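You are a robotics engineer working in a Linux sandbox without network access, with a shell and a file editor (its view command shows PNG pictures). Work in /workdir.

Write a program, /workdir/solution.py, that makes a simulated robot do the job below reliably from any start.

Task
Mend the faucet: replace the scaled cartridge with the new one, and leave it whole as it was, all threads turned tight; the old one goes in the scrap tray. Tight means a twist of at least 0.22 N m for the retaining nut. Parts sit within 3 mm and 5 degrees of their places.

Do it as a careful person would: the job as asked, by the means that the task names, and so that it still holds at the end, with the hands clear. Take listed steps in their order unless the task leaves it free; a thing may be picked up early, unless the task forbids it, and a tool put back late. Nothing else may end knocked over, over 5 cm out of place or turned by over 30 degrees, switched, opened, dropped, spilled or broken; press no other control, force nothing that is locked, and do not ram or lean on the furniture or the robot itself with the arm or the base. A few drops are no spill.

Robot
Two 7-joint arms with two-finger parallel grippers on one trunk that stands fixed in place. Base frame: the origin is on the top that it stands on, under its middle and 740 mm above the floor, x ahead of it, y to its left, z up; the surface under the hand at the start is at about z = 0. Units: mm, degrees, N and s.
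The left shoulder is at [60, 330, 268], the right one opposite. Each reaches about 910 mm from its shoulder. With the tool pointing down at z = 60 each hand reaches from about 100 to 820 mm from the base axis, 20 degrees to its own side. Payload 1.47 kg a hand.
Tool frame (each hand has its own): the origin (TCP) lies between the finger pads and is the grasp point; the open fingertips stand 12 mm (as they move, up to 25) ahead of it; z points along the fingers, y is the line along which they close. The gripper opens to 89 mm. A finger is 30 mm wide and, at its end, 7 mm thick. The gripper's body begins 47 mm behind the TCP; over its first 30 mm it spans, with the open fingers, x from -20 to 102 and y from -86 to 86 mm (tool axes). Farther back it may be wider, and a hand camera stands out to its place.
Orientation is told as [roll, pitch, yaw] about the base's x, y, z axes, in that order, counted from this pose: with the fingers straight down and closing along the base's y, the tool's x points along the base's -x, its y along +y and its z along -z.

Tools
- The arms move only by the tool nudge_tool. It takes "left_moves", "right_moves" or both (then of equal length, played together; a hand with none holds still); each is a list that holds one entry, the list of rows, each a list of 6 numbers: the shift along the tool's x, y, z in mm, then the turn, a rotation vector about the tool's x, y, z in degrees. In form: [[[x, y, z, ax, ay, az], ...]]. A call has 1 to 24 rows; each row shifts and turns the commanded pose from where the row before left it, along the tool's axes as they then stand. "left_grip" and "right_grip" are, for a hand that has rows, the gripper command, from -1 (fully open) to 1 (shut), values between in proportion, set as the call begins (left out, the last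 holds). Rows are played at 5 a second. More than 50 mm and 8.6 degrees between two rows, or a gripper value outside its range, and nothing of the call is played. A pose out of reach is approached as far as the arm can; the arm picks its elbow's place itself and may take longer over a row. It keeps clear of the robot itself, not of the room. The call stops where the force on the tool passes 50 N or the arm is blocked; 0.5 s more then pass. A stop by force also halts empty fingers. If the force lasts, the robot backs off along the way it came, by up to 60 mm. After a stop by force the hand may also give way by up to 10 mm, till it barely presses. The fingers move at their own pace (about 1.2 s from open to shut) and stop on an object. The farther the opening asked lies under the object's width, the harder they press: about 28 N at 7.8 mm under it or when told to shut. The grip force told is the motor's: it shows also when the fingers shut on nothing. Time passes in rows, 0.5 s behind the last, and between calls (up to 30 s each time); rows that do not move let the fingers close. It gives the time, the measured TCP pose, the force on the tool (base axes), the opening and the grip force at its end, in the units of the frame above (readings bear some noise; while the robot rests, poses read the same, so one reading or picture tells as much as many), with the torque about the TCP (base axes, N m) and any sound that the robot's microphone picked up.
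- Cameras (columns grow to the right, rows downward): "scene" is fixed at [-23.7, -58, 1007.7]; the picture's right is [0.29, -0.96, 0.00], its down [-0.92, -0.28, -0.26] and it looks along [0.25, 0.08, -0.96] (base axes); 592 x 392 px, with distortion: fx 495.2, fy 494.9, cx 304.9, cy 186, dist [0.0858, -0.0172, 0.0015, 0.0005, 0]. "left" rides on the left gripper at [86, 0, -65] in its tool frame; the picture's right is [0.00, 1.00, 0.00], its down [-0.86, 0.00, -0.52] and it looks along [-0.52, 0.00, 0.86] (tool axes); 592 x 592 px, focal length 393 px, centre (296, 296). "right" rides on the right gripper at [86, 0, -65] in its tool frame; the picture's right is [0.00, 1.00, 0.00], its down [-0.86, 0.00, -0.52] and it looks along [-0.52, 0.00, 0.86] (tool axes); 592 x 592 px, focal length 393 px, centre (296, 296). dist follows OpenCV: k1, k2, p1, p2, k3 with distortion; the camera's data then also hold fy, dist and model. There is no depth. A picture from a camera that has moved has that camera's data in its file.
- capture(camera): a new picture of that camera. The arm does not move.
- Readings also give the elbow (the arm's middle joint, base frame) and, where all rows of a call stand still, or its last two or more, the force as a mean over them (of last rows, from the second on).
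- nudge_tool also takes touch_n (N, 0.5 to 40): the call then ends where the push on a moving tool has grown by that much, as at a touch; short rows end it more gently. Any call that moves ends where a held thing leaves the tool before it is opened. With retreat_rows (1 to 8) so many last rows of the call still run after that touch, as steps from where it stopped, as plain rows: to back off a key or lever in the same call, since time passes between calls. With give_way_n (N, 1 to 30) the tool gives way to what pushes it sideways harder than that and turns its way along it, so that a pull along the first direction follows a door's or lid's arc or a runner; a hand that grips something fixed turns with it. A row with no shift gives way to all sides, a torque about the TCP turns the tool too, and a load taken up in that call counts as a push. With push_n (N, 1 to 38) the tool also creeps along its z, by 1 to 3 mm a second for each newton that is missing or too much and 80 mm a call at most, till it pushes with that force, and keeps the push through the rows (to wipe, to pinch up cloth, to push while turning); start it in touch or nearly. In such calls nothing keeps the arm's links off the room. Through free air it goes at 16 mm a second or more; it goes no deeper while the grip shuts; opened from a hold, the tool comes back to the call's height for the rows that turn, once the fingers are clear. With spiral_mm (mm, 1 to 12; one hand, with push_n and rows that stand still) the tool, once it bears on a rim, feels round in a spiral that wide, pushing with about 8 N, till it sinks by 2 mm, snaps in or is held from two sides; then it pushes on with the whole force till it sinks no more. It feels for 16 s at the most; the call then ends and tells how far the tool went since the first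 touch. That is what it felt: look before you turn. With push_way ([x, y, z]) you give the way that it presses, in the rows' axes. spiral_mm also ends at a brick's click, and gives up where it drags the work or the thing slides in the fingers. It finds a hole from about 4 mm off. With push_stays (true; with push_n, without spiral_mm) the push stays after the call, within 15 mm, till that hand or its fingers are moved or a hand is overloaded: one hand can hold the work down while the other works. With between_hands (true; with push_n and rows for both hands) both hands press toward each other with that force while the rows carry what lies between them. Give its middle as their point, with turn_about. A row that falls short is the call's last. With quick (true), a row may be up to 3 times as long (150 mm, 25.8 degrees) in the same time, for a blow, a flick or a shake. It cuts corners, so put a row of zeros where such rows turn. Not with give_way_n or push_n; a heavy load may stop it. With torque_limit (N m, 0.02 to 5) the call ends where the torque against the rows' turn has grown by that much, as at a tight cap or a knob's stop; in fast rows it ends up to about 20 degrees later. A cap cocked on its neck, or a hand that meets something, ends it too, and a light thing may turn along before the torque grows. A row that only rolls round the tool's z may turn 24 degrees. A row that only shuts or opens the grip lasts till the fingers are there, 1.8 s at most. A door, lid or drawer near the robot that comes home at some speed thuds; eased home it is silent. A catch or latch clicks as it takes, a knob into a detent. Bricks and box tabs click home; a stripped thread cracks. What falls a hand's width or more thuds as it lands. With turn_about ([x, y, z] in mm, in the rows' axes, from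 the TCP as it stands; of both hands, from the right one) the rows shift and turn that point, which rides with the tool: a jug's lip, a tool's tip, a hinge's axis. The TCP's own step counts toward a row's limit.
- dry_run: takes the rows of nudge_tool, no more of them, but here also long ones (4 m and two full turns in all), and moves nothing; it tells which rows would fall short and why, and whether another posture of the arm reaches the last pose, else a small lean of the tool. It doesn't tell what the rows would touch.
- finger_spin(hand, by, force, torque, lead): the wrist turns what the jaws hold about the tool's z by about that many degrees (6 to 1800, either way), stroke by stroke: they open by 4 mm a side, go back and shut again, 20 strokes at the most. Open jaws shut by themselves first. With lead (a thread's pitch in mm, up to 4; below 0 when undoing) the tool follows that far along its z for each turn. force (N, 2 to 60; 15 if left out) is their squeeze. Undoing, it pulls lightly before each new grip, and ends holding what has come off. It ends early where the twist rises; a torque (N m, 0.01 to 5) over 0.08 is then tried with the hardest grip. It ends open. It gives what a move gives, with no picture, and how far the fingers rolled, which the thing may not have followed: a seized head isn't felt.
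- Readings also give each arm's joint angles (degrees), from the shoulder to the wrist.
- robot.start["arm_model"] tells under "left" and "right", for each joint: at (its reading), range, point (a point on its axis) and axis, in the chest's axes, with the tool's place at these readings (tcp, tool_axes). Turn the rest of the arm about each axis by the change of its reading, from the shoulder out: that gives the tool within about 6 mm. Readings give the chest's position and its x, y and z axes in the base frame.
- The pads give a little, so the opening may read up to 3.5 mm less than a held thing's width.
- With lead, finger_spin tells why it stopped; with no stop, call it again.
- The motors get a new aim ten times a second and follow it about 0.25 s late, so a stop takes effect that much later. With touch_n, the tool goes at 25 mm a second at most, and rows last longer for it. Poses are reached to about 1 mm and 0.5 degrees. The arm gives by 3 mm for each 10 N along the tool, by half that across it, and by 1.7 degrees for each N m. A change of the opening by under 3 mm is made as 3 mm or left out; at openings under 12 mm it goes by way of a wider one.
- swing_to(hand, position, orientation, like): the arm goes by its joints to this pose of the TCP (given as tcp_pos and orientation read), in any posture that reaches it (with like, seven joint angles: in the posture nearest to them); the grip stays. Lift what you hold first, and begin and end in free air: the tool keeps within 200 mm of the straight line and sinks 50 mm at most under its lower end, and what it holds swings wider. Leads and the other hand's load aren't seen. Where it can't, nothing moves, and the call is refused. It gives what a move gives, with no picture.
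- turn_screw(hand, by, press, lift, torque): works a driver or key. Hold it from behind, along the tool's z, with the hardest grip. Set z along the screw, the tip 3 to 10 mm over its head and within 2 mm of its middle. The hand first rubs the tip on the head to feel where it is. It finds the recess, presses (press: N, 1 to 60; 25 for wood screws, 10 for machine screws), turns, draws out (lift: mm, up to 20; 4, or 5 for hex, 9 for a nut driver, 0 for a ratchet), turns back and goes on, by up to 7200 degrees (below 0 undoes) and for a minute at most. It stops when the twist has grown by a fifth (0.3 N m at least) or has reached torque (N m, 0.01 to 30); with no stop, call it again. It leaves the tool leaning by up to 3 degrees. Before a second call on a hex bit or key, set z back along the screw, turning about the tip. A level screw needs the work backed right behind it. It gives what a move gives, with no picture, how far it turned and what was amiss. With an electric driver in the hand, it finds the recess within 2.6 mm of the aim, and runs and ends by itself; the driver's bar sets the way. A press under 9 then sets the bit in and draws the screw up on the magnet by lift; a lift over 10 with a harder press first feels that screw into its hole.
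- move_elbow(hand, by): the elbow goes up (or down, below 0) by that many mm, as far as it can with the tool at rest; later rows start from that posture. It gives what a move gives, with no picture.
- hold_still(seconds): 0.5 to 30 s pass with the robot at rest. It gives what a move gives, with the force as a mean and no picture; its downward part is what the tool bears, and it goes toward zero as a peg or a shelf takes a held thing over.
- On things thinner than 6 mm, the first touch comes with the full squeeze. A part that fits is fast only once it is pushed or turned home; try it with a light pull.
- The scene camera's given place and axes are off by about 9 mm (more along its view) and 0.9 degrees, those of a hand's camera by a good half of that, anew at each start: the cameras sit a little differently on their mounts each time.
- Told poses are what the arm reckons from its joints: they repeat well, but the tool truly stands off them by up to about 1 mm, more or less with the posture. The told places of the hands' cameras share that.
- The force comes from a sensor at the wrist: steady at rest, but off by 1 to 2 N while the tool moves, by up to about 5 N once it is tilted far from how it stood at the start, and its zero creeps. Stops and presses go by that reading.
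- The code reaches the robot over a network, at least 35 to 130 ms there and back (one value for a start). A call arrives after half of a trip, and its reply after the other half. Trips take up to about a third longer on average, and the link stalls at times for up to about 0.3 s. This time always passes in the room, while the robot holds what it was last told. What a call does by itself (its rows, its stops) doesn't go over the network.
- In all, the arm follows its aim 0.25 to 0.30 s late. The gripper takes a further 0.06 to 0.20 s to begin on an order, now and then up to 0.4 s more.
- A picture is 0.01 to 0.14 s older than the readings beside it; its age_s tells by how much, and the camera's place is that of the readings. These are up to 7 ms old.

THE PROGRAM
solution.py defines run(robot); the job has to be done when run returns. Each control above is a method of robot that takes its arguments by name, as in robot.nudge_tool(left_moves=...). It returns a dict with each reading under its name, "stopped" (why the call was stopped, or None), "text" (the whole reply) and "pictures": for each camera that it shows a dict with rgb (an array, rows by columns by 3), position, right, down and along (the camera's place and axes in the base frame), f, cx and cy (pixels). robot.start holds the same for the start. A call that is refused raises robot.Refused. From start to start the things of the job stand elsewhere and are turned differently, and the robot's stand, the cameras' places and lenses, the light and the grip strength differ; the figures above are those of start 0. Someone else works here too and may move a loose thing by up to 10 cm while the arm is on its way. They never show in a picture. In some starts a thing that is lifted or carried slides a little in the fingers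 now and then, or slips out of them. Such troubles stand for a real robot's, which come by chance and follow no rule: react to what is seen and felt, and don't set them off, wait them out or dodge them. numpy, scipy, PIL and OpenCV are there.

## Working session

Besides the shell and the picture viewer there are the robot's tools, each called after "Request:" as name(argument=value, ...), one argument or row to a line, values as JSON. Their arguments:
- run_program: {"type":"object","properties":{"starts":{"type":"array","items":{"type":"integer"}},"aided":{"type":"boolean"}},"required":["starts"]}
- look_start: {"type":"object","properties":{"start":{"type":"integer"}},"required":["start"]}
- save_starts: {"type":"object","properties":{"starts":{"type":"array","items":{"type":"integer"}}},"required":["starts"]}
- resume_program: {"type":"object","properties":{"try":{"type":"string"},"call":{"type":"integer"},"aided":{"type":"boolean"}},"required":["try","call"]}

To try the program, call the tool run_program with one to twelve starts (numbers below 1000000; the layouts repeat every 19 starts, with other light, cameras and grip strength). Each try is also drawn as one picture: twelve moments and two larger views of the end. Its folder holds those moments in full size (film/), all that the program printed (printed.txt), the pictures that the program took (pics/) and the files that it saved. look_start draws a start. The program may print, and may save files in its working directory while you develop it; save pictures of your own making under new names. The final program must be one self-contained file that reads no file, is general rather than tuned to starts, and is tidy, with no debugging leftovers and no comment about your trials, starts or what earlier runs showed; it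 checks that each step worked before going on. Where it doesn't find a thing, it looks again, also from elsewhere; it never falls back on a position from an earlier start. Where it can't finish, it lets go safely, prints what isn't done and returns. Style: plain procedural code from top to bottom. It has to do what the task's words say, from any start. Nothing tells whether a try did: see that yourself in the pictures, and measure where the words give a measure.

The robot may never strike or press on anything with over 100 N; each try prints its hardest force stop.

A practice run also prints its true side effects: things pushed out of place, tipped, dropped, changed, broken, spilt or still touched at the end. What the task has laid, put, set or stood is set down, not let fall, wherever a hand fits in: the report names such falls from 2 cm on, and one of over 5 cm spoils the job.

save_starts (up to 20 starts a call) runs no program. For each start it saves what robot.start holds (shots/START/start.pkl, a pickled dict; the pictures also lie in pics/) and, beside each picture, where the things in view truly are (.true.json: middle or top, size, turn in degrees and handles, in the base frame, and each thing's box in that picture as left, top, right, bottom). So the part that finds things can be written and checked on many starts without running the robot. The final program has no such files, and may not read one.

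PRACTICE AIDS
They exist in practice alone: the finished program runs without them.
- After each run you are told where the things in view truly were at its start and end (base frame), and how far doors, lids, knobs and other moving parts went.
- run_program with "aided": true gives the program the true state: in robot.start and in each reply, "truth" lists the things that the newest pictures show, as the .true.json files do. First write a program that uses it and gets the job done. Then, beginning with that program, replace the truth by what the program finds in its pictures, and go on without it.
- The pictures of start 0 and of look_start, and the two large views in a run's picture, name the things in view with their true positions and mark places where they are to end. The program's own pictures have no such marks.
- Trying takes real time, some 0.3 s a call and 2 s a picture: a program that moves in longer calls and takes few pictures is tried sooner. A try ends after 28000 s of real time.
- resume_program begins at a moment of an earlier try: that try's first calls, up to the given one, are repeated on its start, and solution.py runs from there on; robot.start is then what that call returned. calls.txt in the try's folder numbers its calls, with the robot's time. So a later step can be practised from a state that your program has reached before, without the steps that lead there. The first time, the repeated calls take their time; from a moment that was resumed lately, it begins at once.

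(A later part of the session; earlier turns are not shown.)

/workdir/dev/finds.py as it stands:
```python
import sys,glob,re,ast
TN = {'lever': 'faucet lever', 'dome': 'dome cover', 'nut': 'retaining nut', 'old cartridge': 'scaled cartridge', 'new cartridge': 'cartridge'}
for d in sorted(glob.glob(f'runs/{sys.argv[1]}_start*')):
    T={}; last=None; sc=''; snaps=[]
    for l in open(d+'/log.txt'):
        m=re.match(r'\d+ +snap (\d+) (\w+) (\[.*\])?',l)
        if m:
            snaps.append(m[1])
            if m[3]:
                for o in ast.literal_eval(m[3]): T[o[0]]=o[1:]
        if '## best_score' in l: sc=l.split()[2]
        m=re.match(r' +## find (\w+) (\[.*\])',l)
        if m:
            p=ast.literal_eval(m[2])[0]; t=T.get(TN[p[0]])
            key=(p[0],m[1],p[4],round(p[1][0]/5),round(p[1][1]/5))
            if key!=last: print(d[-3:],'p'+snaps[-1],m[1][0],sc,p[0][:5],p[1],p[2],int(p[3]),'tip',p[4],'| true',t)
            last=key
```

Request:
run_program(
  starts=[154,160,161,162,163,164,166,167,156,153,169,159],
  aided=true,
)

```text
start 154: the program ran to its end; ended at 1338 s after 943 calls; force stops 0; side effects: none; picture: runs/036_start154/film.png
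truly, at the start (base frame, mm): cartridge middle [202.0, 329.0, 37.0], turned 22.0 degrees; dome cover middle [285.0, 210.0, 97.0], turned -115.0 degrees; faucet lever middle [271.0, 180.0, 119.0], turned -115.0 degrees; leaflet middle [499.0, 65.0, 133.0], turned -144.0 degrees
truly, at the end (base frame, mm): cartridge middle [285.0, 211.0, 83.0], turned -114.0 degrees; retaining nut middle [436.0, 416.0, 11.0], turned -71.0 degrees; dome cover middle [421.0, 315.0, 9.0], turned -120.0 degrees; faucet lever middle [326.0, 388.0, 12.0], turned -178.0 degrees; scaled cartridge middle [76.0, 117.0, 41.0], turned -169.0 degrees; faucet scrap top [68.0, 135.0, 4.0], turned -158.0 degrees
Beginning anew: the lever slipped from the fingers.
Beginning anew: the nut slipped from the fingers.
Beginning anew: the nut slipped from the fingers.
Beginning anew: the right elbow comes too near the wall.
Beginning anew: the right elbow comes too near the wall.
Beginning anew: the right elbow comes too near the wall.
Beginning anew: the right elbow comes too near the wall.
Beginning anew: the right elbow comes too near the wall.
Beginning anew: the right elbow comes too near the wall.
Beginning anew: the right elbow comes too near the wall.
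Beginning anew: the right elbow comes too near the wall.
Beginning anew: the right elbow comes too near the wall.
Beginning anew: the right elbow comes too near the wall.
Beginning anew: the right elbow comes too near the wall.
Beginning anew: the right elbow comes too near the wall.
Beginning anew: the right elbow comes too near the wall.
Beginning anew: the right elbow comes too near the wall.
Giving up: the nut slipped from the fingers. Not done: screw the retaining nut tight; put the dome cover on; put the lever on

start 160: the program ran to its end; ended at 1100 s after 740 calls; force stops 0; side effects: none; picture: runs/036_start160/film.png
truly, at the start (base frame, mm): cartridge middle [42.0, 103.0, 37.0], turned 54.0 degrees; dome cover middle [214.0, -139.0, 97.0], turned -25.0 degrees; faucet lever middle [245.0, -153.0, 119.0], turned -25.0 degrees; faucet scrap top [353.0, -282.0, 4.0], turned -10.0 degrees; leaflet middle [363.0, 20.0, 133.0], turned -42.0 degrees; scrap tray middle [353.0, -282.0, 13.0], turned -10.0 degrees
truly, at the end (base frame, mm): cartridge middle [213.0, -139.0, 83.0], turned -26.0 degrees; dome cover middle [214.0, -139.0, 97.0], turned -73.0 degrees; faucet lever middle [244.0, -154.0, 119.0], turned -26.0 degrees; scaled cartridge middle [352.0, -281.0, 41.0], turned -90.0 degrees; faucet scrap top [353.0, -282.0, 4.0], turned -10.0 degrees
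Beginning anew: the dome slipped from the fingers.
Beginning anew: the new cartridge slipped from the fingers.
Beginning anew: the new cartridge slipped from the fingers.
Beginning anew: the new cartridge slipped from the fingers.
The nut is turned with 0.36 N m.
The faucet is mended.

start 161: the program ran to its end; ended at 1401 s after 1117 calls; force stops 0; side effects: none; picture: runs/036_start161/film.png
truly, at the start (base frame, mm): dome cover middle [285.0, -210.0, 97.0], turned -25.0 degrees; faucet lever middle [315.0, -224.0, 119.0], turned -25.0 degrees; faucet scrap top [387.0, -368.0, 4.0], turned -51.0 degrees; leaflet middle [540.0, -91.0, 133.0], turned -48.0 degrees; scrap tray middle [387.0, -368.0, 13.0], turned -51.0 degrees
truly, at the end (base frame, mm): dome cover middle [285.0, -210.0, 97.0], turned -25.0 degrees; faucet lever middle [315.0, -224.0, 119.0], turned -25.0 degrees; scaled cartridge middle [387.0, -366.0, 41.0], turned 0.0 degrees; faucet scrap top [387.0, -368.0, 4.0], turned -51.0 degrees
Beginning anew: the lever slipped from the fingers.
Beginning anew: the lever slipped from the fingers.
The nut is turned with 0.37 N m.
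The faucet is mended.

start 162: the program ran to its end; ended at 757 s after 921 calls; force stops 0; side effects: none; picture: runs/036_start162/film.png
truly, at the start (base frame, mm): cartridge middle [235.0, -342.0, 37.0], turned -104.0 degrees; dome cover middle [285.0, -210.0, 97.0], turned -25.0 degrees; faucet lever middle [315.0, -224.0, 119.0], turned -25.0 degrees; faucet scrap top [425.0, -464.0, 4.0], turned -58.0 degrees; leaflet middle [454.0, -28.0, 133.0], turned -37.0 degrees; scrap tray middle [425.0, -464.0, 13.0], turned -58.0 degrees
truly, at the end (base frame, mm): cartridge middle [235.0, -342.0, 37.0], turned -104.0 degrees; retaining nut middle [285.0, -210.0, 91.0], turned -25.0 degrees; dome cover middle [379.0, -340.0, 9.0], turned -162.0 degrees; faucet lever middle [208.0, -37.0, 12.0], turned -115.0 degrees; scaled cartridge middle [284.0, -209.0, 83.0], turned -25.0 degrees; faucet scrap top [425.0, -464.0, 4.0], turned -58.0 degrees
Beginning anew: the dome slipped from the fingers.
Giving up: the dome does not get to its place. Not done: take the dome cover off; unscrew the retaining nut; put the old cartridge into the tray; put the new cartridge in; screw the retaining nut tight; put the dome cover on; put the lever on

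start 163: the program ran to its end; ended at 1453 s after 1004 calls; force stops 0; side effects: none; picture: runs/036_start163/film.png
truly, at the start (base frame, mm): cartridge middle [79.0, 70.0, 37.0], turned 79.0 degrees; dome cover middle [214.0, -139.0, 97.0], turned -25.0 degrees; faucet lever middle [245.0, -153.0, 119.0], turned -25.0 degrees; faucet scrap top [397.0, -349.0, 4.0], turned -18.0 degrees; leaflet middle [367.0, 31.0, 133.0], turned -44.0 degrees; scrap tray middle [397.0, -349.0, 13.0], turned -18.0 degrees
truly, at the end (base frame, mm): cartridge middle [213.0, -138.0, 83.0], turned -25.0 degrees; retaining nut middle [214.0, -139.0, 91.0], turned -28.0 degrees; dome cover middle [395.0, -501.0, 9.0], turned 17.0 degrees; faucet lever middle [262.0, -444.0, 12.0], turned 161.0 degrees; scaled cartridge middle [398.0, -348.0, 41.0], turned -90.0 degrees; faucet scrap top [397.0, -349.0, 4.0], turned -18.0 degrees
Beginning anew: the lever slipped from the fingers.
The nut is turned with 0.41 N m.
Beginning anew: the dome slipped from the fingers.
Beginning anew: the left elbow comes too near the wall.
Beginning anew: the left elbow comes too near the wall.
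Beginning anew: the left elbow comes too near the wall.
Beginning anew: the left elbow comes too near the wall.
Beginning anew: the left elbow comes too near the wall.
Beginning anew: the left elbow comes too near the wall.
Beginning anew: the left elbow comes too near the wall.
Beginning anew: the left elbow comes too near the wall.
Beginning anew: the left elbow comes too near the wall.
Beginning anew: the left elbow comes too near the wall.
Beginning anew: the left elbow comes too near the wall.
Beginning anew: the left elbow comes too near the wall.
Giving up: the dome does not get to its place. Not done: put the dome cover on; put the lever on

start 164: the program ran to its end; ended at 687 s after 449 calls; force stops 0; side effects: none; picture: runs/036_start164/film.png
truly, at the start (base frame, mm): cartridge middle [234.0, 259.0, 37.0], turned 58.0 degrees; dome cover middle [203.0, 100.0, 97.0], turned -70.0 degrees; faucet lever middle [214.0, 69.0, 119.0], turned -70.0 degrees; faucet scrap top [222.0, -186.0, 4.0], turned -121.0 degrees; leaflet middle [552.0, 48.0, 133.0], turned -86.0 degrees; scrap tray middle [222.0, -186.0, 13.0], turned -121.0 degrees
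truly, at the end (base frame, mm): dome cover middle [203.0, 100.0, 97.0], turned -70.0 degrees; faucet lever middle [214.0, 68.0, 119.0], turned -71.0 degrees; scaled cartridge middle [223.0, -183.0, 41.0], turned -81.0 degrees; faucet scrap top [222.0, -186.0, 4.0], turned -121.0 degrees
Beginning anew: the dome slipped from the fingers.
Beginning anew: the dome slipped from the fingers.
The nut is turned with 0.40 N m.
The faucet is mended.

start 166: the program ran to its end; ended at 1831 s after 1279 calls; force stops 0; side effects: none; picture: runs/036_start166/film.png
truly, at the start (base frame, mm): cartridge middle [134.0, -95.0, 37.0], turned 156.0 degrees; dome cover middle [285.0, -210.0, 97.0], turned -25.0 degrees; faucet lever middle [315.0, -224.0, 119.0], turned -25.0 degrees; faucet scrap top [466.0, -390.0, 4.0], turned -68.0 degrees; leaflet middle [423.0, -35.0, 133.0], turned -38.0 degrees; scrap tray middle [466.0, -390.0, 13.0], turned -68.0 degrees
truly, at the end (base frame, mm): cartridge middle [283.0, -209.0, 83.0], turned -26.0 degrees; dome cover middle [285.0, -210.0, 97.0], turned -7.0 degrees; faucet lever middle [280.0, -522.0, 12.0], turned -40.0 degrees; scaled cartridge middle [466.0, -389.0, 41.0], turned -90.0 degrees; faucet scrap top [466.0, -390.0, 4.0], turned -68.0 degrees
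Beginning anew: the lever slipped from the fingers.
Beginning anew: the dome slipped from the fingers.
Beginning anew: the dome slipped from the fingers.
Beginning anew: the nut slipped from the fingers.
Beginning anew: the nut slipped from the fingers.
The nut is turned with 0.39 N m.
Beginning anew: the left elbow comes too near the wall.
Beginning anew: the left elbow comes too near the wall.
Beginning anew: the left elbow comes too near the wall.
Beginning anew: the left elbow comes too near the wall.
Beginning anew: the left elbow comes too near the wall.
Beginning anew: the left elbow comes too near the wall.
Beginning anew: the left elbow comes too near the wall.
Beginning anew: the left elbow comes too near the wall.
Beginning anew: the left elbow comes too near the wall.
Beginning anew: the left elbow comes too near the wall.
Beginning anew: the left elbow comes too near the wall.
Beginning anew: the left elbow comes too near the wall.
Beginning anew: the left elbow comes too near the wall.
Beginning anew: the left elbow comes too near the wall.
Beginning anew: the left elbow comes too near the wall.
Beginning anew: the left elbow comes too near the wall.
Giving up: the lever does not get to its place. Not done: put the lever on

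start 167: the program ran to its end; ended at 1185 s after 721 calls; force stops 0; side effects: pressed on back window with the arm or base; pressed on wall back with the arm or base; picture: runs/036_start167/film.png
truly, at the start (base frame, mm): cartridge middle [95.0, 72.0, 37.0], turned -107.0 degrees; dome cover middle [214.0, -139.0, 97.0], turned -25.0 degrees; faucet lever middle [245.0, -153.0, 119.0], turned -25.0 degrees; faucet scrap top [333.0, -399.0, 4.0], turned -58.0 degrees; leaflet middle [379.0, 9.0, 133.0], turned -45.0 degrees; scrap tray middle [333.0, -399.0, 13.0], turned -58.0 degrees
truly, at the end (base frame, mm): cartridge middle [244.0, -516.0, 17.0], turned -130.0 degrees; retaining nut middle [139.0, -19.0, 11.0], turned -170.0 degrees; dome cover middle [396.0, -273.0, 9.0], turned 159.0 degrees; faucet lever middle [-75.0, -146.0, 12.0], turned -40.0 degrees; scaled cartridge middle [331.0, -397.0, 41.0], turned -20.0 degrees
Beginning anew: the lever slipped from the fingers.
Beginning anew: the new cartridge slipped from the fingers.
Beginning anew: the left elbow comes too near the wall.
Beginning anew: the left elbow comes too near the wall.
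Beginning anew: the left arm is held up on its way.
Beginning anew: the left elbow comes too near the wall.
Beginning anew: the left elbow comes too near the wall.
Beginning anew: the left elbow comes too near the wall.
Beginning anew: the left elbow comes too near the wall.
Beginning anew: the left arm is held up on its way.
Beginning anew: the left elbow comes too near the wall.
Beginning anew: the left elbow comes too near the wall.
Beginning anew: the left elbow comes too near the wall.
Giving up: the new cartridge does not get to its place. Not done: put the new cartridge in; screw the retaining nut tight; put the dome cover on; put the lever on

start 156: the program ran to its end; ended at 928 s after 598 calls; force stops 0; side effects: none; picture: runs/036_start156/film.png
truly, at the start (base frame, mm): cartridge middle [147.0, 125.0, 37.0], turned 109.0 degrees; dome cover middle [253.0, -150.0, 97.0], turned -70.0 degrees; faucet lever middle [264.0, -181.0, 119.0], turned -70.0 degrees; leaflet middle [472.0, -172.0, 133.0], turned -86.0 degrees
truly, at the end (base frame, mm): cartridge middle [253.0, -149.0, 83.0], turned -70.0 degrees; retaining nut middle [253.0, -150.0, 91.0], turned 140.0 degrees; dome cover middle [253.0, -150.0, 97.0], turned -51.0 degrees; faucet lever middle [265.0, -181.0, 119.0], turned -69.0 degrees; scaled cartridge middle [199.0, -476.0, 41.0], turned 140.0 degrees; faucet scrap top [191.0, -440.0, 4.0], turned -106.0 degrees
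Beginning anew: the dome slipped from the fingers.
Beginning anew: the new cartridge slipped from the fingers.
The nut is turned with 0.37 N m.
The faucet is mended.

start 153: the program ran to its end; ended at 369 s after 215 calls; force stops 0; side effects: none; picture: runs/036_start153/film.png
truly, at the start (base frame, mm): cartridge middle [18.0, 143.0, 37.0], turned 105.0 degrees; dome cover middle [203.0, 100.0, 97.0], turned -70.0 degrees; faucet lever middle [214.0, 68.0, 119.0], turned -70.0 degrees; faucet scrap top [216.0, -139.0, 4.0], turned -115.0 degrees; leaflet middle [501.0, 62.0, 133.0], turned -100.0 degrees; scrap tray middle [216.0, -139.0, 13.0], turned -115.0 degrees
truly, at the end (base frame, mm): cartridge middle [18.0, 143.0, 37.0], turned 105.0 degrees; retaining nut middle [203.0, 100.0, 91.0], turned -70.0 degrees; dome cover middle [352.0, 249.0, 23.0], turned 145.0 degrees; faucet lever middle [90.0, -144.0, 12.0], turned -79.0 degrees; scaled cartridge middle [203.0, 101.0, 83.0], turned -70.0 degrees; faucet scrap top [216.0, -139.0, 4.0], turned -115.0 degrees
Beginning anew: the dome slipped from the fingers.
Beginning anew: the dome slipped from the fingers.
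Beginning anew: the left arm is held up on its way.
Giving up: the dome is not to be found. Not done: take the dome cover off; unscrew the retaining nut; put the old cartridge into the tray; put the new cartridge in; screw the retaining nut tight; put the dome cover on; put the lever on

start 169: the program ran to its end; ended at 2217 s after 1289 calls; force stops 0; side effects: none; picture: runs/036_start169/film.png
truly, at the start (base frame, mm): cartridge middle [162.0, -2.0, 37.0], turned -174.0 degrees; dome cover middle [214.0, -139.0, 97.0], turned -25.0 degrees; faucet lever middle [245.0, -153.0, 119.0], turned -25.0 degrees; faucet scrap top [344.0, -264.0, 4.0], turned -37.0 degrees; leaflet middle [471.0, -52.0, 133.0], turned -37.0 degrees; scrap tray middle [344.0, -264.0, 13.0], turned -37.0 degrees
truly, at the end (base frame, mm): cartridge middle [162.0, -2.0, 37.0], turned -174.0 degrees; retaining nut middle [214.0, -139.0, 91.0], turned -25.0 degrees; dome cover middle [214.0, -139.0, 97.0], turned -25.0 degrees; faucet lever middle [149.0, -268.0, 16.0], turned 175.0 degrees; scaled cartridge middle [213.0, -139.0, 83.0], turned -25.0 degrees; faucet scrap top [341.0, -262.0, 4.0], turned -38.0 degrees
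Beginning anew: the lever slipped from the fingers.
Beginning anew: the lever slipped from the fingers.
Giving up: the lever does not get to its place. Not done: take the lever off; take the dome cover off; unscrew the retaining nut; put the old cartridge into the tray; put the new cartridge in; screw the retaining nut tight; put the dome cover on; put the lever on

start 159: the program ran to its end; ended at 799 s after 553 calls; force stops 0; side effects: none; picture: runs/036_start159/film.png
truly, at the start (base frame, mm): cartridge middle [96.0, -53.0, 37.0], turned 73.0 degrees; dome cover middle [214.0, -139.0, 97.0], turned -25.0 degrees; faucet lever middle [245.0, -153.0, 119.0], turned -25.0 degrees; faucet scrap top [377.0, -358.0, 4.0], turned -30.0 degrees; leaflet middle [443.0, -47.0, 133.0], turned -61.0 degrees; scrap tray middle [377.0, -358.0, 13.0], turned -30.0 degrees
truly, at the end (base frame, mm): cartridge middle [214.0, -139.0, 83.0], turned -26.0 degrees; dome cover middle [214.0, -139.0, 97.0], turned -25.0 degrees; faucet lever middle [244.0, -154.0, 119.0], turned -26.0 degrees; scaled cartridge middle [376.0, -356.0, 41.0], turned -90.0 degrees; faucet scrap top [377.0, -358.0, 4.0], turned -30.0 degrees
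Beginning anew: the lever slipped from the fingers.
Beginning anew: the nut slipped from the fingers.
The nut is turned with 0.39 N m.
The faucet is mended.
```

```bash
cd /workdir && python3 dev/summ.py 036 | sed 's/\(OOR \)\{2,\}/OOR+ /g' | cut -c1-560; python3 dev/finds.py 036 | awk '{print}' | cut -c1-150 | grep -E "^(162|153|169)" | head -50
```

```text
153 1 L:lever *po st27 *po L:dome TUMBLE find L:dome TUMBLE find! OOR+ find! find find! find find!
154 2 L:lever *po TUMBLE !L:lever !L:lever find! OOR+ find find L:lever st26 *po L:dome st26 L:nut TUMBLE find L:nut st26 L:old st86 find nokey L:new st66 nokey L:new in129 find L:nut DROP find L:nut st37 find L:nut OOR+ *th OOR+ OOR
156 4 R:lever *po st27 R:dome *po TUMBLE find R:dome st26 R:nut st37 R:old st87 find nokey R:new TUMBLE *th !R:new !R:new find! find find nokey R:new st83 find R:new in128 R:nut in120 pr127 find R:dome in115 *sn pr130 R:lever in134 *sn pr156
159 7 R:lever TUMBLE R:lever *po st26 *po R:dome st26 R:nut TUMBLE R:nut st35 OOR R:old st86 OOR+ find OOR+ R:new st65 nokey R:new in128 find R:nut in120 pr127 R:dome in116 *sn pr130 find R:lever in135 *sn pr156
160 8 R:lever *po st27 R:dome *po TUMBLE find R:dome st25 R:nut st37 R:old st86 OOR+ find nokey find nokey R:new TUMBLE *th !R:new !R:new find! OOR+ find find nokey R:new *th DROP OOR+ find nokey R:new *th DROP find nokey R:new st65 find nokey R:new in128 R:nut in120 pr127 find R:dome in115 *sn pr131 R:lever in135 *sn pr156
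161 9 R:lever *po TUMBLE !R:lever !R:lever find! OOR+ find find dr48 find dr48 find dr48 find L:lever TUMBLE find OOR+ L:lever st26 OOR+ R:dome *po st26 R:nut st36 R:old st85 find nokey R:new in128 R:nut in120 pr126 R:dome in115 *sn pr131 find R:lever OOR+ st27 find R:lever in135 *sn pr155
162 10 R:lever *po st27 *po R:dome TUMBLE find! OOR+ find find !R:dome find! OOR+ find find !R:dome find !R:dome find! OOR+ find find !R:dome find !R:dome find !R:dome find !R:dome find !R:dome find !R:dome find !R:dome find !R:dome find !R:dome find !R:dome find !R:dome find !R:dome OOR+ OOR
163 11 R:lever *po TUMBLE *th !R:lever !R:lever find! OOR+ find find dr52 find R:lever st26 *po R:dome st25 R:nut st37 R:old st86 find nokey R:new in128 R:nut in120 pr127 R:dome TUMBLE !R:dome !R:dome find R:dome st30 find R:dome OOR+ st29
164 12 L:lever *po st27 L:dome *po TUMBLE L:dome TUMBLE L:dome st24 L:nut st37 L:old st85 find L:new in128 UNSEEN find L:nut in120 pr126 find L:dome in115 *sn pr130 L:lever in135 *sn pr155
166 14 R:lever *po TUMBLE !R:lever !R:lever find! OOR+ find find R:lever st32 R:dome *po DROP find R:dome TUMBLE find R:dome st25 R:nut st37 R:old st86 find nokey R:new in136 R:nut DROP find UNSEEN find R:nut st36 find R:nut DROP find R:nut st36 find R:nut in120 pr127 find R:dome in115 *sn pr131 find R:lever OOR+ st50 st50 st50
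167 15 R:lever *po TUMBLE find R:lever st27 R:dome *po st25 R:nut st37 R:old st86 find R:new TUMBLE !R:new !R:new find dr77 find R:new st35 find R:new OOR+ LEANT OOR LEANT OOR+ LEANT LEANT LEANT LEANT OOR LEANT OOR LEANT OOR+ LEANT LEANT LEANT OOR LEANT OOR LEANT OOR+ LEANT OOR LEANT OOR LEANT OOR+ LEANT OOR LEANT OOR LEANT OOR LEANT OOR+ LEANT OOR LEANT OOR LEANT OOR+ LEANT LEANT LEANT LEANT OOR LEANT OOR LEANT OOR LEANT OOR+ LEANT OOR LEANT OOR LEANT OOR+ LEANT LEANT LEANT OOR LEANT OOR LEANT OOR+ LEANT LEANT LEANT OOR LEANT OOR LEANT OOR LEANT OOR+ st
169 17 R:lever *po TUMBLE R:lever TUMBLE find dr70 find! OOR+ find find dr69 find! OOR+ find find dr69 find! OOR+ find find dr70 find! OOR+ find find dr70 find! OOR+ find find dr69 find! OOR+ find find dr69 find! OOR+ find find dr70 find! OOR+ find find dr70 find! OOR+ find find dr70 find! OOR+ find find dr70 find! OOR+ find find dr70 find! OOR+ find find dr69 find! OOR+ find find dr69
153 p13 T 0.69 dome [399.8, 183.2] 290 0 tip 0 | true ([401.0, 183.0], 0.0, -146.0, 0)
153 p17 F 0.3 dome [328.7, 249.7] 290 0 tip 0 | true ([352.0, 249.0], -8.0, 145.0, 90)
153 p26 T 0.46 dome [351.6, 245.9] 290 0 tip 0 | true ([352.0, 249.0], -8.0, 145.0, 90)
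153 p29 F 0.19 dome [351.6, 245.9] 290 0 tip 0 | true ([352.0, 249.0], -8.0, 145.0, 90)
153 p35 T 0.46 dome [192.5, 79.7] 290 19 tip 1 | true ([352.0, 249.0], -8.0, 145.0, 90)
153 p38 F 0.3 dome [192.5, 79.7] 290 19 tip 1 | true ([352.0, 249.0], -8.0, 145.0, 90)
162 p13 F 0.48 dome [329.6, -323.5] 335 0 tip 0 | true ([379.0, -340.0], 0.0, -162.0, 180)
162 p19 T 0.49 dome [159.7, -90.9] 335 0 tip 0 | true ([379.0, -340.0], 0.0, -162.0, 180)
162 p22 T 0.44 dome [158.8, -90.0] 335 0 tip 1 | true ([379.0, -340.0], 0.0, -162.0, 180)
162 p25 F 0.36 dome [158.8, -90.0] 335 0 tip 1 | true ([379.0, -340.0], 0.0, -162.0, 180)
162 p31 T 0.52 dome [155.9, -88.8] 335 0 tip 0 | true ([379.0, -340.0], 0.0, -162.0, 180)
162 p34 T 0.46 dome [157.2, -86.6] 335 0 tip 1 | true ([379.0, -340.0], 0.0, -162.0, 180)
162 p37 T 0.41 dome [157.2, -90.3] 335 0 tip 1 | true ([379.0, -340.0], 0.0, -162.0, 180)
162 p40 F 0.5 dome [157.2, -90.3] 335 0 tip 1 | true ([379.0, -340.0], 0.0, -162.0, 180)
162 p46 T 0.53 dome [218.8, -30.0] 335 0 tip 1 | true ([379.0, -340.0], 0.0, -162.0, 180)
162 p49 T 0.47 dome [223.1, -27.8] 335 0 tip 1 | true ([379.0, -340.0], 0.0, -162.0, 180)
162 p55 T 0.43 dome [228.8, -20.3] 335 0 tip 1 | true ([379.0, -340.0], 0.0, -162.0, 180)
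162 p63 T 0.42 dome [224.1, -20.6] 335 0 tip 1 | true ([379.0, -340.0], 0.0, -162.0, 180)
162 p65 T 0.39 dome [221.6, -19.7] 335 0 tip 1 | true ([379.0, -340.0], 0.0, -162.0, 180)
162 p67 T 0.45 dome [217.2, -19.7] 335 0 tip 1 | true ([379.0, -340.0], 0.0, -162.0, 180)
162 p71 T 0.4 dome [211.2, -19.7] 335 0 tip 1 | true ([379.0, -340.0], 0.0, -162.0, 180)
162 p73 T 0.43 dome [220.3, -14.1] 335 0 tip 1 | true ([379.0, -340.0], 0.0, -162.0, 180)
162 p75 T 0.36 dome [220.9, -7.8] 335 0 tip 1 | true ([379.0, -340.0], 0.0, -162.0, 180)
169 p13 T 0.64 lever [201.9, -297.5] 165 0 tip 3 | true ([170.0, -289.0], -13.0, 165.0, 90)
169 p16 F 0.38 lever [234.0, -335.1] 165 0 tip 3 | true ([167.0, -287.0], -13.0, 168.0, 88)
169 p22 T 0.69 lever [199.1, -293.1] 168 0 tip 3 | true ([167.0, -287.0], -13.0, 168.0, 88)
169 p27 F 0.35 lever [238.1, -337.9] 168 0 tip 3 | true ([167.0, -288.0], -13.0, 169.0, 90)
169 p33 T 0.71 lever [198.4, -293.4] 169 0 tip 3 | true ([167.0, -288.0], -13.0, 169.0, 90)
169 p38 F 0.51 lever [236.7, -340.0] 169 0 tip 3 | true ([165.0, -286.0], -13.0, 169.0, 88)
169 p44 T 0.74 lever [196.6, -291.6] 170 0 tip 3 | true ([165.0, -286.0], -13.0, 169.0, 88)
169 p49 F 0.35 lever [236.1, -337.1] 170 0 tip 3 | true ([162.0, -284.0], -13.0, 172.0, 88)
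169 p55 T 0.7 lever [193.8, -288.1] 172 0 tip 3 | true ([162.0, -284.0], -13.0, 172.0, 88)
169 p60 F 0.38 lever [233.1, -334.0] 172 0 tip 3 | true ([161.0, -282.0], -13.0, 172.0, 88)
169 p66 T 0.67 lever [192.8, -286.2] 172 0 tip 3 | true ([161.0, -282.0], -13.0, 172.0, 88)
169 p72 F 0.48 lever [238.0, -339.1] 172 0 tip 3 | true ([159.0, -281.0], -13.0, 172.0, 88)
169 p78 T 0.69 lever [190.6, -284.7] 172 0 tip 3 | true ([159.0, -281.0], -13.0, 172.0, 88)
169 p84 F 0.35 lever [236.7, -338.3] 172 0 tip 3 | true ([155.0, -278.0], -13.0, 173.0, 88)
169 p90 T 0.68 lever [187.8, -281.2] 174 0 tip 3 | true ([155.0, -278.0], -13.0, 173.0, 88)
169 p96 F 0.37 lever [234.7, -319.4] 173 0 tip 3 | true ([153.0, -275.0], -13.0, 175.0, 88)
169 p102 T 0.68 lever [185.9, -277.8] 175 0 tip 3 | true ([153.0, -275.0], -13.0, 175.0, 88)
169 p108 F 0.37 lever [238.3, -338.6] 175 0 tip 3 | true ([153.0, -275.0], -13.0, 174.0, 88)
169 p114 T 0.71 lever [184.7, -277.8] 174 0 tip 3 | true ([153.0, -275.0], -13.0, 174.0, 88)
169 p120 F 0.4 lever [238.2, -322.8] 174 0 tip 3 | true ([153.0, -276.0], -13.0, 174.0, 88)
169 p126 T 0.7 lever [185.3, -278.8] 174 0 tip 3 | true ([153.0, -276.0], -13.0, 174.0, 88)
169 p132 F 0.37 lever [238.5, -324.2] 173 0 tip 3 | true ([152.0, -274.0], -13.0, 173.0, 88)
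169 p138 T 0.69 lever [183.8, -277.5] 173 0 tip 3 | true ([152.0, -274.0], -13.0, 173.0, 88)
169 p144 F 0.39 lever [168.8, -251.8] 173 0 tip 3 | true ([151.0, -272.0], -13.0, 175.0, 88)
169 p150 T 0.71 lever [183.4, -274.4] 175 0 tip 3 | true ([151.0, -272.0], -13.0, 175.0, 88)
169 p156 F 0.39 lever [176.8, -256.2] 175 0 tip 3 | true ([149.0, -270.0], -13.0, 176.0, 88)
169 p162 T 0.68 lever [181.6, -271.6] 176 0 tip 3 | true ([149.0, -270.0], -13.0, 176.0, 88)
```

```bash
cd /workdir && cat build.sh && wc -l src/*.py && cat src/a_head.py src/b_motion.py
```

```text
#!/bin/bash
# build.sh dev|final [extra]
cd /workdir
S="src/a_head.py src/b_motion.py src/d_room.py src/c_match.py src/c_shapes.py src/c_see.py src/e_job.py"
case $1 in
 dev) cat $S dev/dbg.py $2 > solution.py;;
 final) cat $S > solution.py;;
esac
python3 -c "import ast;ast.parse(open('solution.py').read())" && wc -l solution.py
   91 src/a_head.py
  213 src/b_motion.py
  171 src/c_match.py
  265 src/c_see.py
   51 src/c_shapes.py
  223 src/d_room.py
  523 src/e_job.py
 1537 total
"""Replaces the cartridge of a single-lever faucet. Units: mm, degrees, N and N m, in the base frame."""
import re
from contextlib import suppress

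import cv2
import numpy as np
from scipy.optimize import least_squares
from scipy.spatial import ConvexHull, distance_matrix
from scipy.spatial.transform import Rotation

HANDS = ('left', 'right')
SIDE = {'left': 1, 'right': -1}
FULLY_OPEN = 88.8
SHOULDER_HEIGHT, UPPER_ARM, FOREARM, HAND_LENGTH = 268.0, 298.0, 405.0, 247.0
UP = np.array([0.0, 0.0, 1.0])
ORIGIN = np.zeros(2)
PLATE_TOP, BODY_TOP, TRAY_FLOOR, TRAY_RIM = 19.0, 88.0, 4.0, 25.0
THREAD_PITCH, THREAD_TURNS = 1.45, 3.0
NUT_TWIST = 0.36
LOOK_FROM = 50.0
ASKEW = 25.0  # how much lower a part may hang that was taken as it had fallen
MID_VIEW = np.array([-68.0, 0.0, 190.0])  # a point in the middle of a hand camera's picture, in tool axes
MAP_CORNER, MAP_CELL, MAP_SIZE = np.array([-150.0, -650.0]), 5.0, (170, 260)

# seat: height of the part's foot in the whole faucet. hold: height of the TCP over that foot in the grip.
# period: the angle from one heading of the hand to the next at which the jaws meet the part squarely.
PARTS = {
    'lever': dict(seat=107, height=24, hold=27, width=41.6, period=180),
    'dome': dict(seat=88, height=18, hold=26, width=45.2, period=20),
    'nut': dict(seat=80, height=22, hold=36, width=32.0, period=60),
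    'cartridge': dict(seat=46, height=74, hold=82.5, width=8.9, period=90),
}
NECK = dict(hold=63, width=22.0, period=15, offset=ORIGIN)  # the other grip on an upright cartridge

# The ways in which a part may lie tipped over. angles: its roll, pitch and yaw from upright.
# pinch: the point of the part over which the hand then takes it. hold: as above, over the table.
TIPPED = {
    'lever': [dict(angles=(180, 0, 0), pinch=(52, 0, 17.5), hold=26.5, width=14.0, period=180),
              dict(angles=(90, 9, 0), pinch=(58, 0, 17.5), hold=28, width=9.0, period=180),
              dict(angles=(-90, 9, 0), pinch=(58, 0, 17.5), hold=28, width=9.0, period=180)],
    'dome': [dict(angles=(180, 0, 0), pinch=(0, 0, 0), hold=29, width=45.2, period=20)],
    'nut': [dict(angles=(180, 0, 30), pinch=(0, 0, 0), hold=37.5, width=33.5, period=60),
            dict(angles=(90, 0, 90), pinch=(0, 0, -6), hold=30, width=33.5, period=180)],
    'cartridge': [dict(angles=(0, 90, 0), pinch=(0, 0, 17), hold=30, width=35.0, period=180)],
}

robot = None
reading = {}     # the newest readings
aim = {}         # hand: its commanded pose, as (place, axes)
shoulder = {}    # hand: x and y of its shoulder
rest_side = {}   # hand: the direction from its shoulder in which it waits
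mounting = {}    # hand: the shift and the turn of its camera from where it is told to sit
held = {}        # hand: (part, grip) while it holds one
heard = set()    # the sounds since it was last cleared
room = {}        # the wall, the faucet, the tray and the leaflet as (place, yaw), and the map of bare table
first_views = {}  # the overviews from before the work
parts = {}       # name: kind, place, yaw, the height of the foot, and tip, its index in LIES


class Trouble(Exception):
    """The job can't go on."""


class Stuck(Trouble):
    """An arm does not get along its way."""


class Dropped(Trouble):
    """The part has left the fingers."""


def wrap(angle, period=360.0):
    return (angle + period / 2) % period - period / 2


def unit(angle):
    return np.stack([np.cos(np.radians(angle)), np.sin(np.radians(angle))], -1)


def bearing(vector):
    vector = np.asarray(vector)
    return np.degrees(np.arctan2(vector[..., 1], vector[..., 0]))


def distance(a, b):
    return np.linalg.norm(np.asarray(a)[..., :2] - np.asarray(b)[..., :2], axis=-1)


def turned(points, angle):
    cos, sin = unit(angle)
    return np.asarray(points, float) @ np.array([[cos, sin], [-sin, cos]])


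# ---------------------------------------------------------------- moving a hand
# A stop is (place, heading, tilt): the heading is the side on which the hand's camera stands,
# and the tilt leans the fingers from straight down toward that side.

def tool_axes(heading, tilt):
    return Rotation.from_euler('ZXY', [heading, 180, tilt], degrees=True).as_matrix()


def pose_of(stop):
    return stop[0], tool_axes(*stop[1:])


def stop_of(pose):
    place, axes = pose
    heading = bearing(axes[:, 1]) + 90
    return place, heading, np.degrees(np.arctan2(axes[:2, 2] @ unit(heading), -axes[2, 2]))


def measured(hand):
    turn = Rotation.from_euler('xyz', reading[hand + '_orientation'], degrees=True).as_matrix()
    return np.array(reading[hand + '_tcp_pos'], float), turn @ np.diag([-1.0, 1.0, -1.0])


def outward(hand, place):
    return bearing(np.asarray(place)[..., :2] - shoulder[hand])


def wrist_roll(hand, place, heading):
    return wrap(heading - outward(hand, place))


def arm_span(hand, pose):
    """The line from the shoulder to the wrist."""
    return pose[0] - HAND_LENGTH * pose[1][:, 2] - np.r_[shoulder[hand], SHOULDER_HEIGHT]


def elbow_room(hand, stop):
    """How far the wrist stands from the shoulder; the elbow is folded up at 175."""
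    return np.linalg.norm(arm_span(hand, pose_of(stop)), axis=-1)


def raised_elbow(hand, pose):
    """About where the elbow stands when it is as high as it can be."""
    span = arm_span(hand, pose)
    length = np.linalg.norm(span)
    along = np.clip((UPPER_ARM ** 2 - FOREARM ** 2 + length ** 2) / (2 * length), -UPPER_ARM, UPPER_ARM)
    across = np.sqrt(UPPER_ARM ** 2 - along ** 2)
    return shoulder[hand] + (along * np.hypot(*span[:2]) - across * span[2]) / length * unit(bearing(span))


def wall_gap(place):
    foot, back = room['wall']
    return (foot - np.asarray(place)[..., :2]) @ unit(back)


def path(hand, stops, step=45.0, turn=8.0):
    """Poses from the commanded one through the stops, round the shoulder, never rolling the wrist through its back."""
    stops = [stop_of(aim[hand])] + list(stops)
    poses = [] if np.allclose(pose_of(stops[0])[1], aim[hand][1], atol=0.01) else [pose_of(stops[0])]
    shares = np.linspace(0, 1, 41)
    for (place0, heading0, tilt0), (place1, heading1, tilt1) in zip(stops, stops[1:]):
        places = np.linspace(place0, place1, len(shares))
        radii = distance(places, shoulder[hand])
        places[:, :2] += (min(radii[0], radii[-1], 250) - radii).clip(0)[:, None] * unit(outward(hand, places))
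        tilts = np.linspace(tilt0, tilt1, len(shares))
        headings = np.unwrap(outward(hand, places), period=360) + np.linspace(
            wrist_roll(hand, place0, heading0), wrist_roll(hand, place1, heading1), len(shares))
        rows = np.maximum(np.linalg.norm(np.diff(places, axis=0), axis=1) / step,
                          np.hypot(np.diff(headings), np.diff(tilts)) / turn)
        rows = np.r_[0, np.cumsum(rows + 1e-6)]
        for row in np.linspace(0, rows[-1], int(rows[-1]) + 2)[1:]:
            *place, heading, tilt = (np.interp(row, rows, each) for each in (*places.T, headings, tilts))
            poses.append((np.array(place), tool_axes(heading, tilt)))
    return poses


def moves(hand, poses):
    rows = []
    for (place0, axes0), (place1, axes1) in zip([aim[hand]] + poses, poses):
        turn = Rotation.from_matrix(axes0.T @ axes1).as_rotvec(degrees=True)
        rows.append(np.r_[axes0.T @ (place1 - place0), turn].round(4).tolist())
    return {hand + '_moves': [rows]}


def can_follow(hand, stops):
    poses = path(hand, stops)
    poses = poses[::-1][::1 + len(poses) // 24][::-1]
    return (all(wall_gap(raised_elbow(hand, pose)) > 185 for pose in poses)
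            and 'fall short' not in robot.dry_run(**moves(hand, poses))['text'])


def holds(hand, grip):
    return -2.0 < reading[hand + '_grip_width'] - grip['width'] < 0.17 * grip['width'] + 2


def note_fall(hand):
    """A part that slips near the faucet's axis is first sought on the faucet."""
    part, _ = held.pop(hand)
    place = measured(hand)[0][:2]
    part.update(place=place, foot=0, fitted=False, lost=True, fallen=True)
    if distance(place, room['faucet'][0]) < 60 and not part['tip']:
        yaw = part['yaw'] if part['kind'] == 'nut' else seated_yaw(part['kind'])
        foot = PARTS[part['kind']]['seat'] + (THREAD_TURNS * THREAD_PITCH if part['kind'] == 'nut' else 0)
        part.update(place=room['faucet'][0], yaw=yaw, foot=foot, fitted=True, lost=False)
    return Dropped(f'the {part["name"]} slipped from the fingers')


def elbow_gap(hand):
    return wall_gap(reading[hand + '_elbow'])


def play(hand, poses, opening=None, **options):
    """Moves through the poses. False where the robot stopped early or fell short.

    An arm that stands by the wall goes in short stages, and its elbow is raised when it strays toward the wall."""
    if opening is not None:
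        options[hand + '_grip'] = float(1 - 2 * opening / FULLY_OPEN)
    while poses:
        if elbow_gap(hand) < 235:
            reading.update(robot.move_elbow(hand=hand, by=200))
        before, gap = aim[hand], elbow_gap(hand)
        size = 1 if gap < 235 else 3 if wall_gap(shoulder[hand]) < 450 else 24
        batch, poses = poses[:size], poses[size:]
        reading.update(robot.nudge_tool(**moves(hand, batch), **options))
        heard.update(re.findall(r'heard: (\w+)', reading['text']))
        arrived = not reading['stopped'] and 'out of reach' not in reading['text']
        aim[hand] = batch[-1] if arrived else measured(hand)
        if hand in held and not holds(hand, held[hand][1]):
            raise note_fall(hand)
        if size == 1 and elbow_gap(hand) < min(gap - 2, 170):
            reading.update(robot.nudge_tool(**moves(hand, [before])))
            aim[hand] = before
            raise Stuck(f'the {hand} elbow comes too near the wall')
        if not arrived:
            return False
    return True


def note_drift(hand):
    """Makes the commanded pose known anew where a free hand stands off it."""
    (place, axes), (true_place, true_axes) = aim[hand], measured(hand)
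    miss = np.linalg.norm(true_place - place)
    if np.linalg.norm(reading[hand + '_force']) < 2.5:
        if miss > 1.2:
            place = true_place + 0.5 * (place - true_place) / miss
        if Rotation.from_matrix(axes.T @ true_axes).magnitude() > np.radians(1.2):
            axes = true_axes
        aim[hand] = place, axes


def go(hand, stops, step=45.0, **options):
    """Moves through the stops in free air."""
    for _ in range(2):
        if play(hand, path(hand, stops, step), **options):
            note_drift(hand)
            return
        if reading['stopped'] and 'left the tool' not in reading['text']:
            break
        stops = stops[int(np.argmin([np.linalg.norm(stop[0] - aim[hand][0]) for stop in stops])):]
    raise Stuck(f'the {hand} arm is held up on its way')


def glide(hand, pose, step=25.0, **options):
    """Moves to any pose in a straight line. False where something is in the way."""
    for _ in range(2):
        place, axes = aim[hand]
        turn = Rotation.from_matrix(axes.T @ pose[1]).as_rotvec()
        rows = 1 + int(max(np.linalg.norm(pose[0] - place) / step, np.degrees(np.linalg.norm(turn)) / 8))
        if play(hand, [(place + share * (pose[0] - place), axes @ Rotation.from_rotvec(share * turn).as_matrix())
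                       for share in np.linspace(0, 1, rows + 1)[1:]], **options):
            return True
        if 'blocked' in reading['text']:
            break
    return False


def shifted(hand, shift):
    place, heading, tilt = stop_of(aim[hand])
    return place + shift, heading, tilt


def set_jaws(hand, opening):
    play(hand, [aim[hand]], opening)


def settle(hand, stop):
    go(hand, [stop])
    if np.linalg.norm(aim[hand][0] - stop[0]) > 0.1:
        go(hand, [stop])


def upward_force(hand):
    play(hand, [aim[hand]] * 3)
    return reading[hand + '_mean force'][2]


def ease_to(hand, pose):
    return glide(hand, pose, step=5, touch_n=8)


def bear_down(hand, force, **options):
    """Sinks till the tool pushes with that force; gives the height of the TCP."""
    for _ in range(25):
        before = aim[hand]
        play(hand, [before] * 8, push_n=force, push_way=(before[1].T @ -UP).round(4).tolist(), **options)
        height, push = measured(hand)[0][2], reading[hand + '_force'][2]
        place, axes = measured(hand) if options else before
        aim[hand] = np.r_[place[:2], height - 0.4 * max(push, 0)], axes
        if options or push > 0.75 * force or 'out of reach' in reading['text']:
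            break
    return height
```

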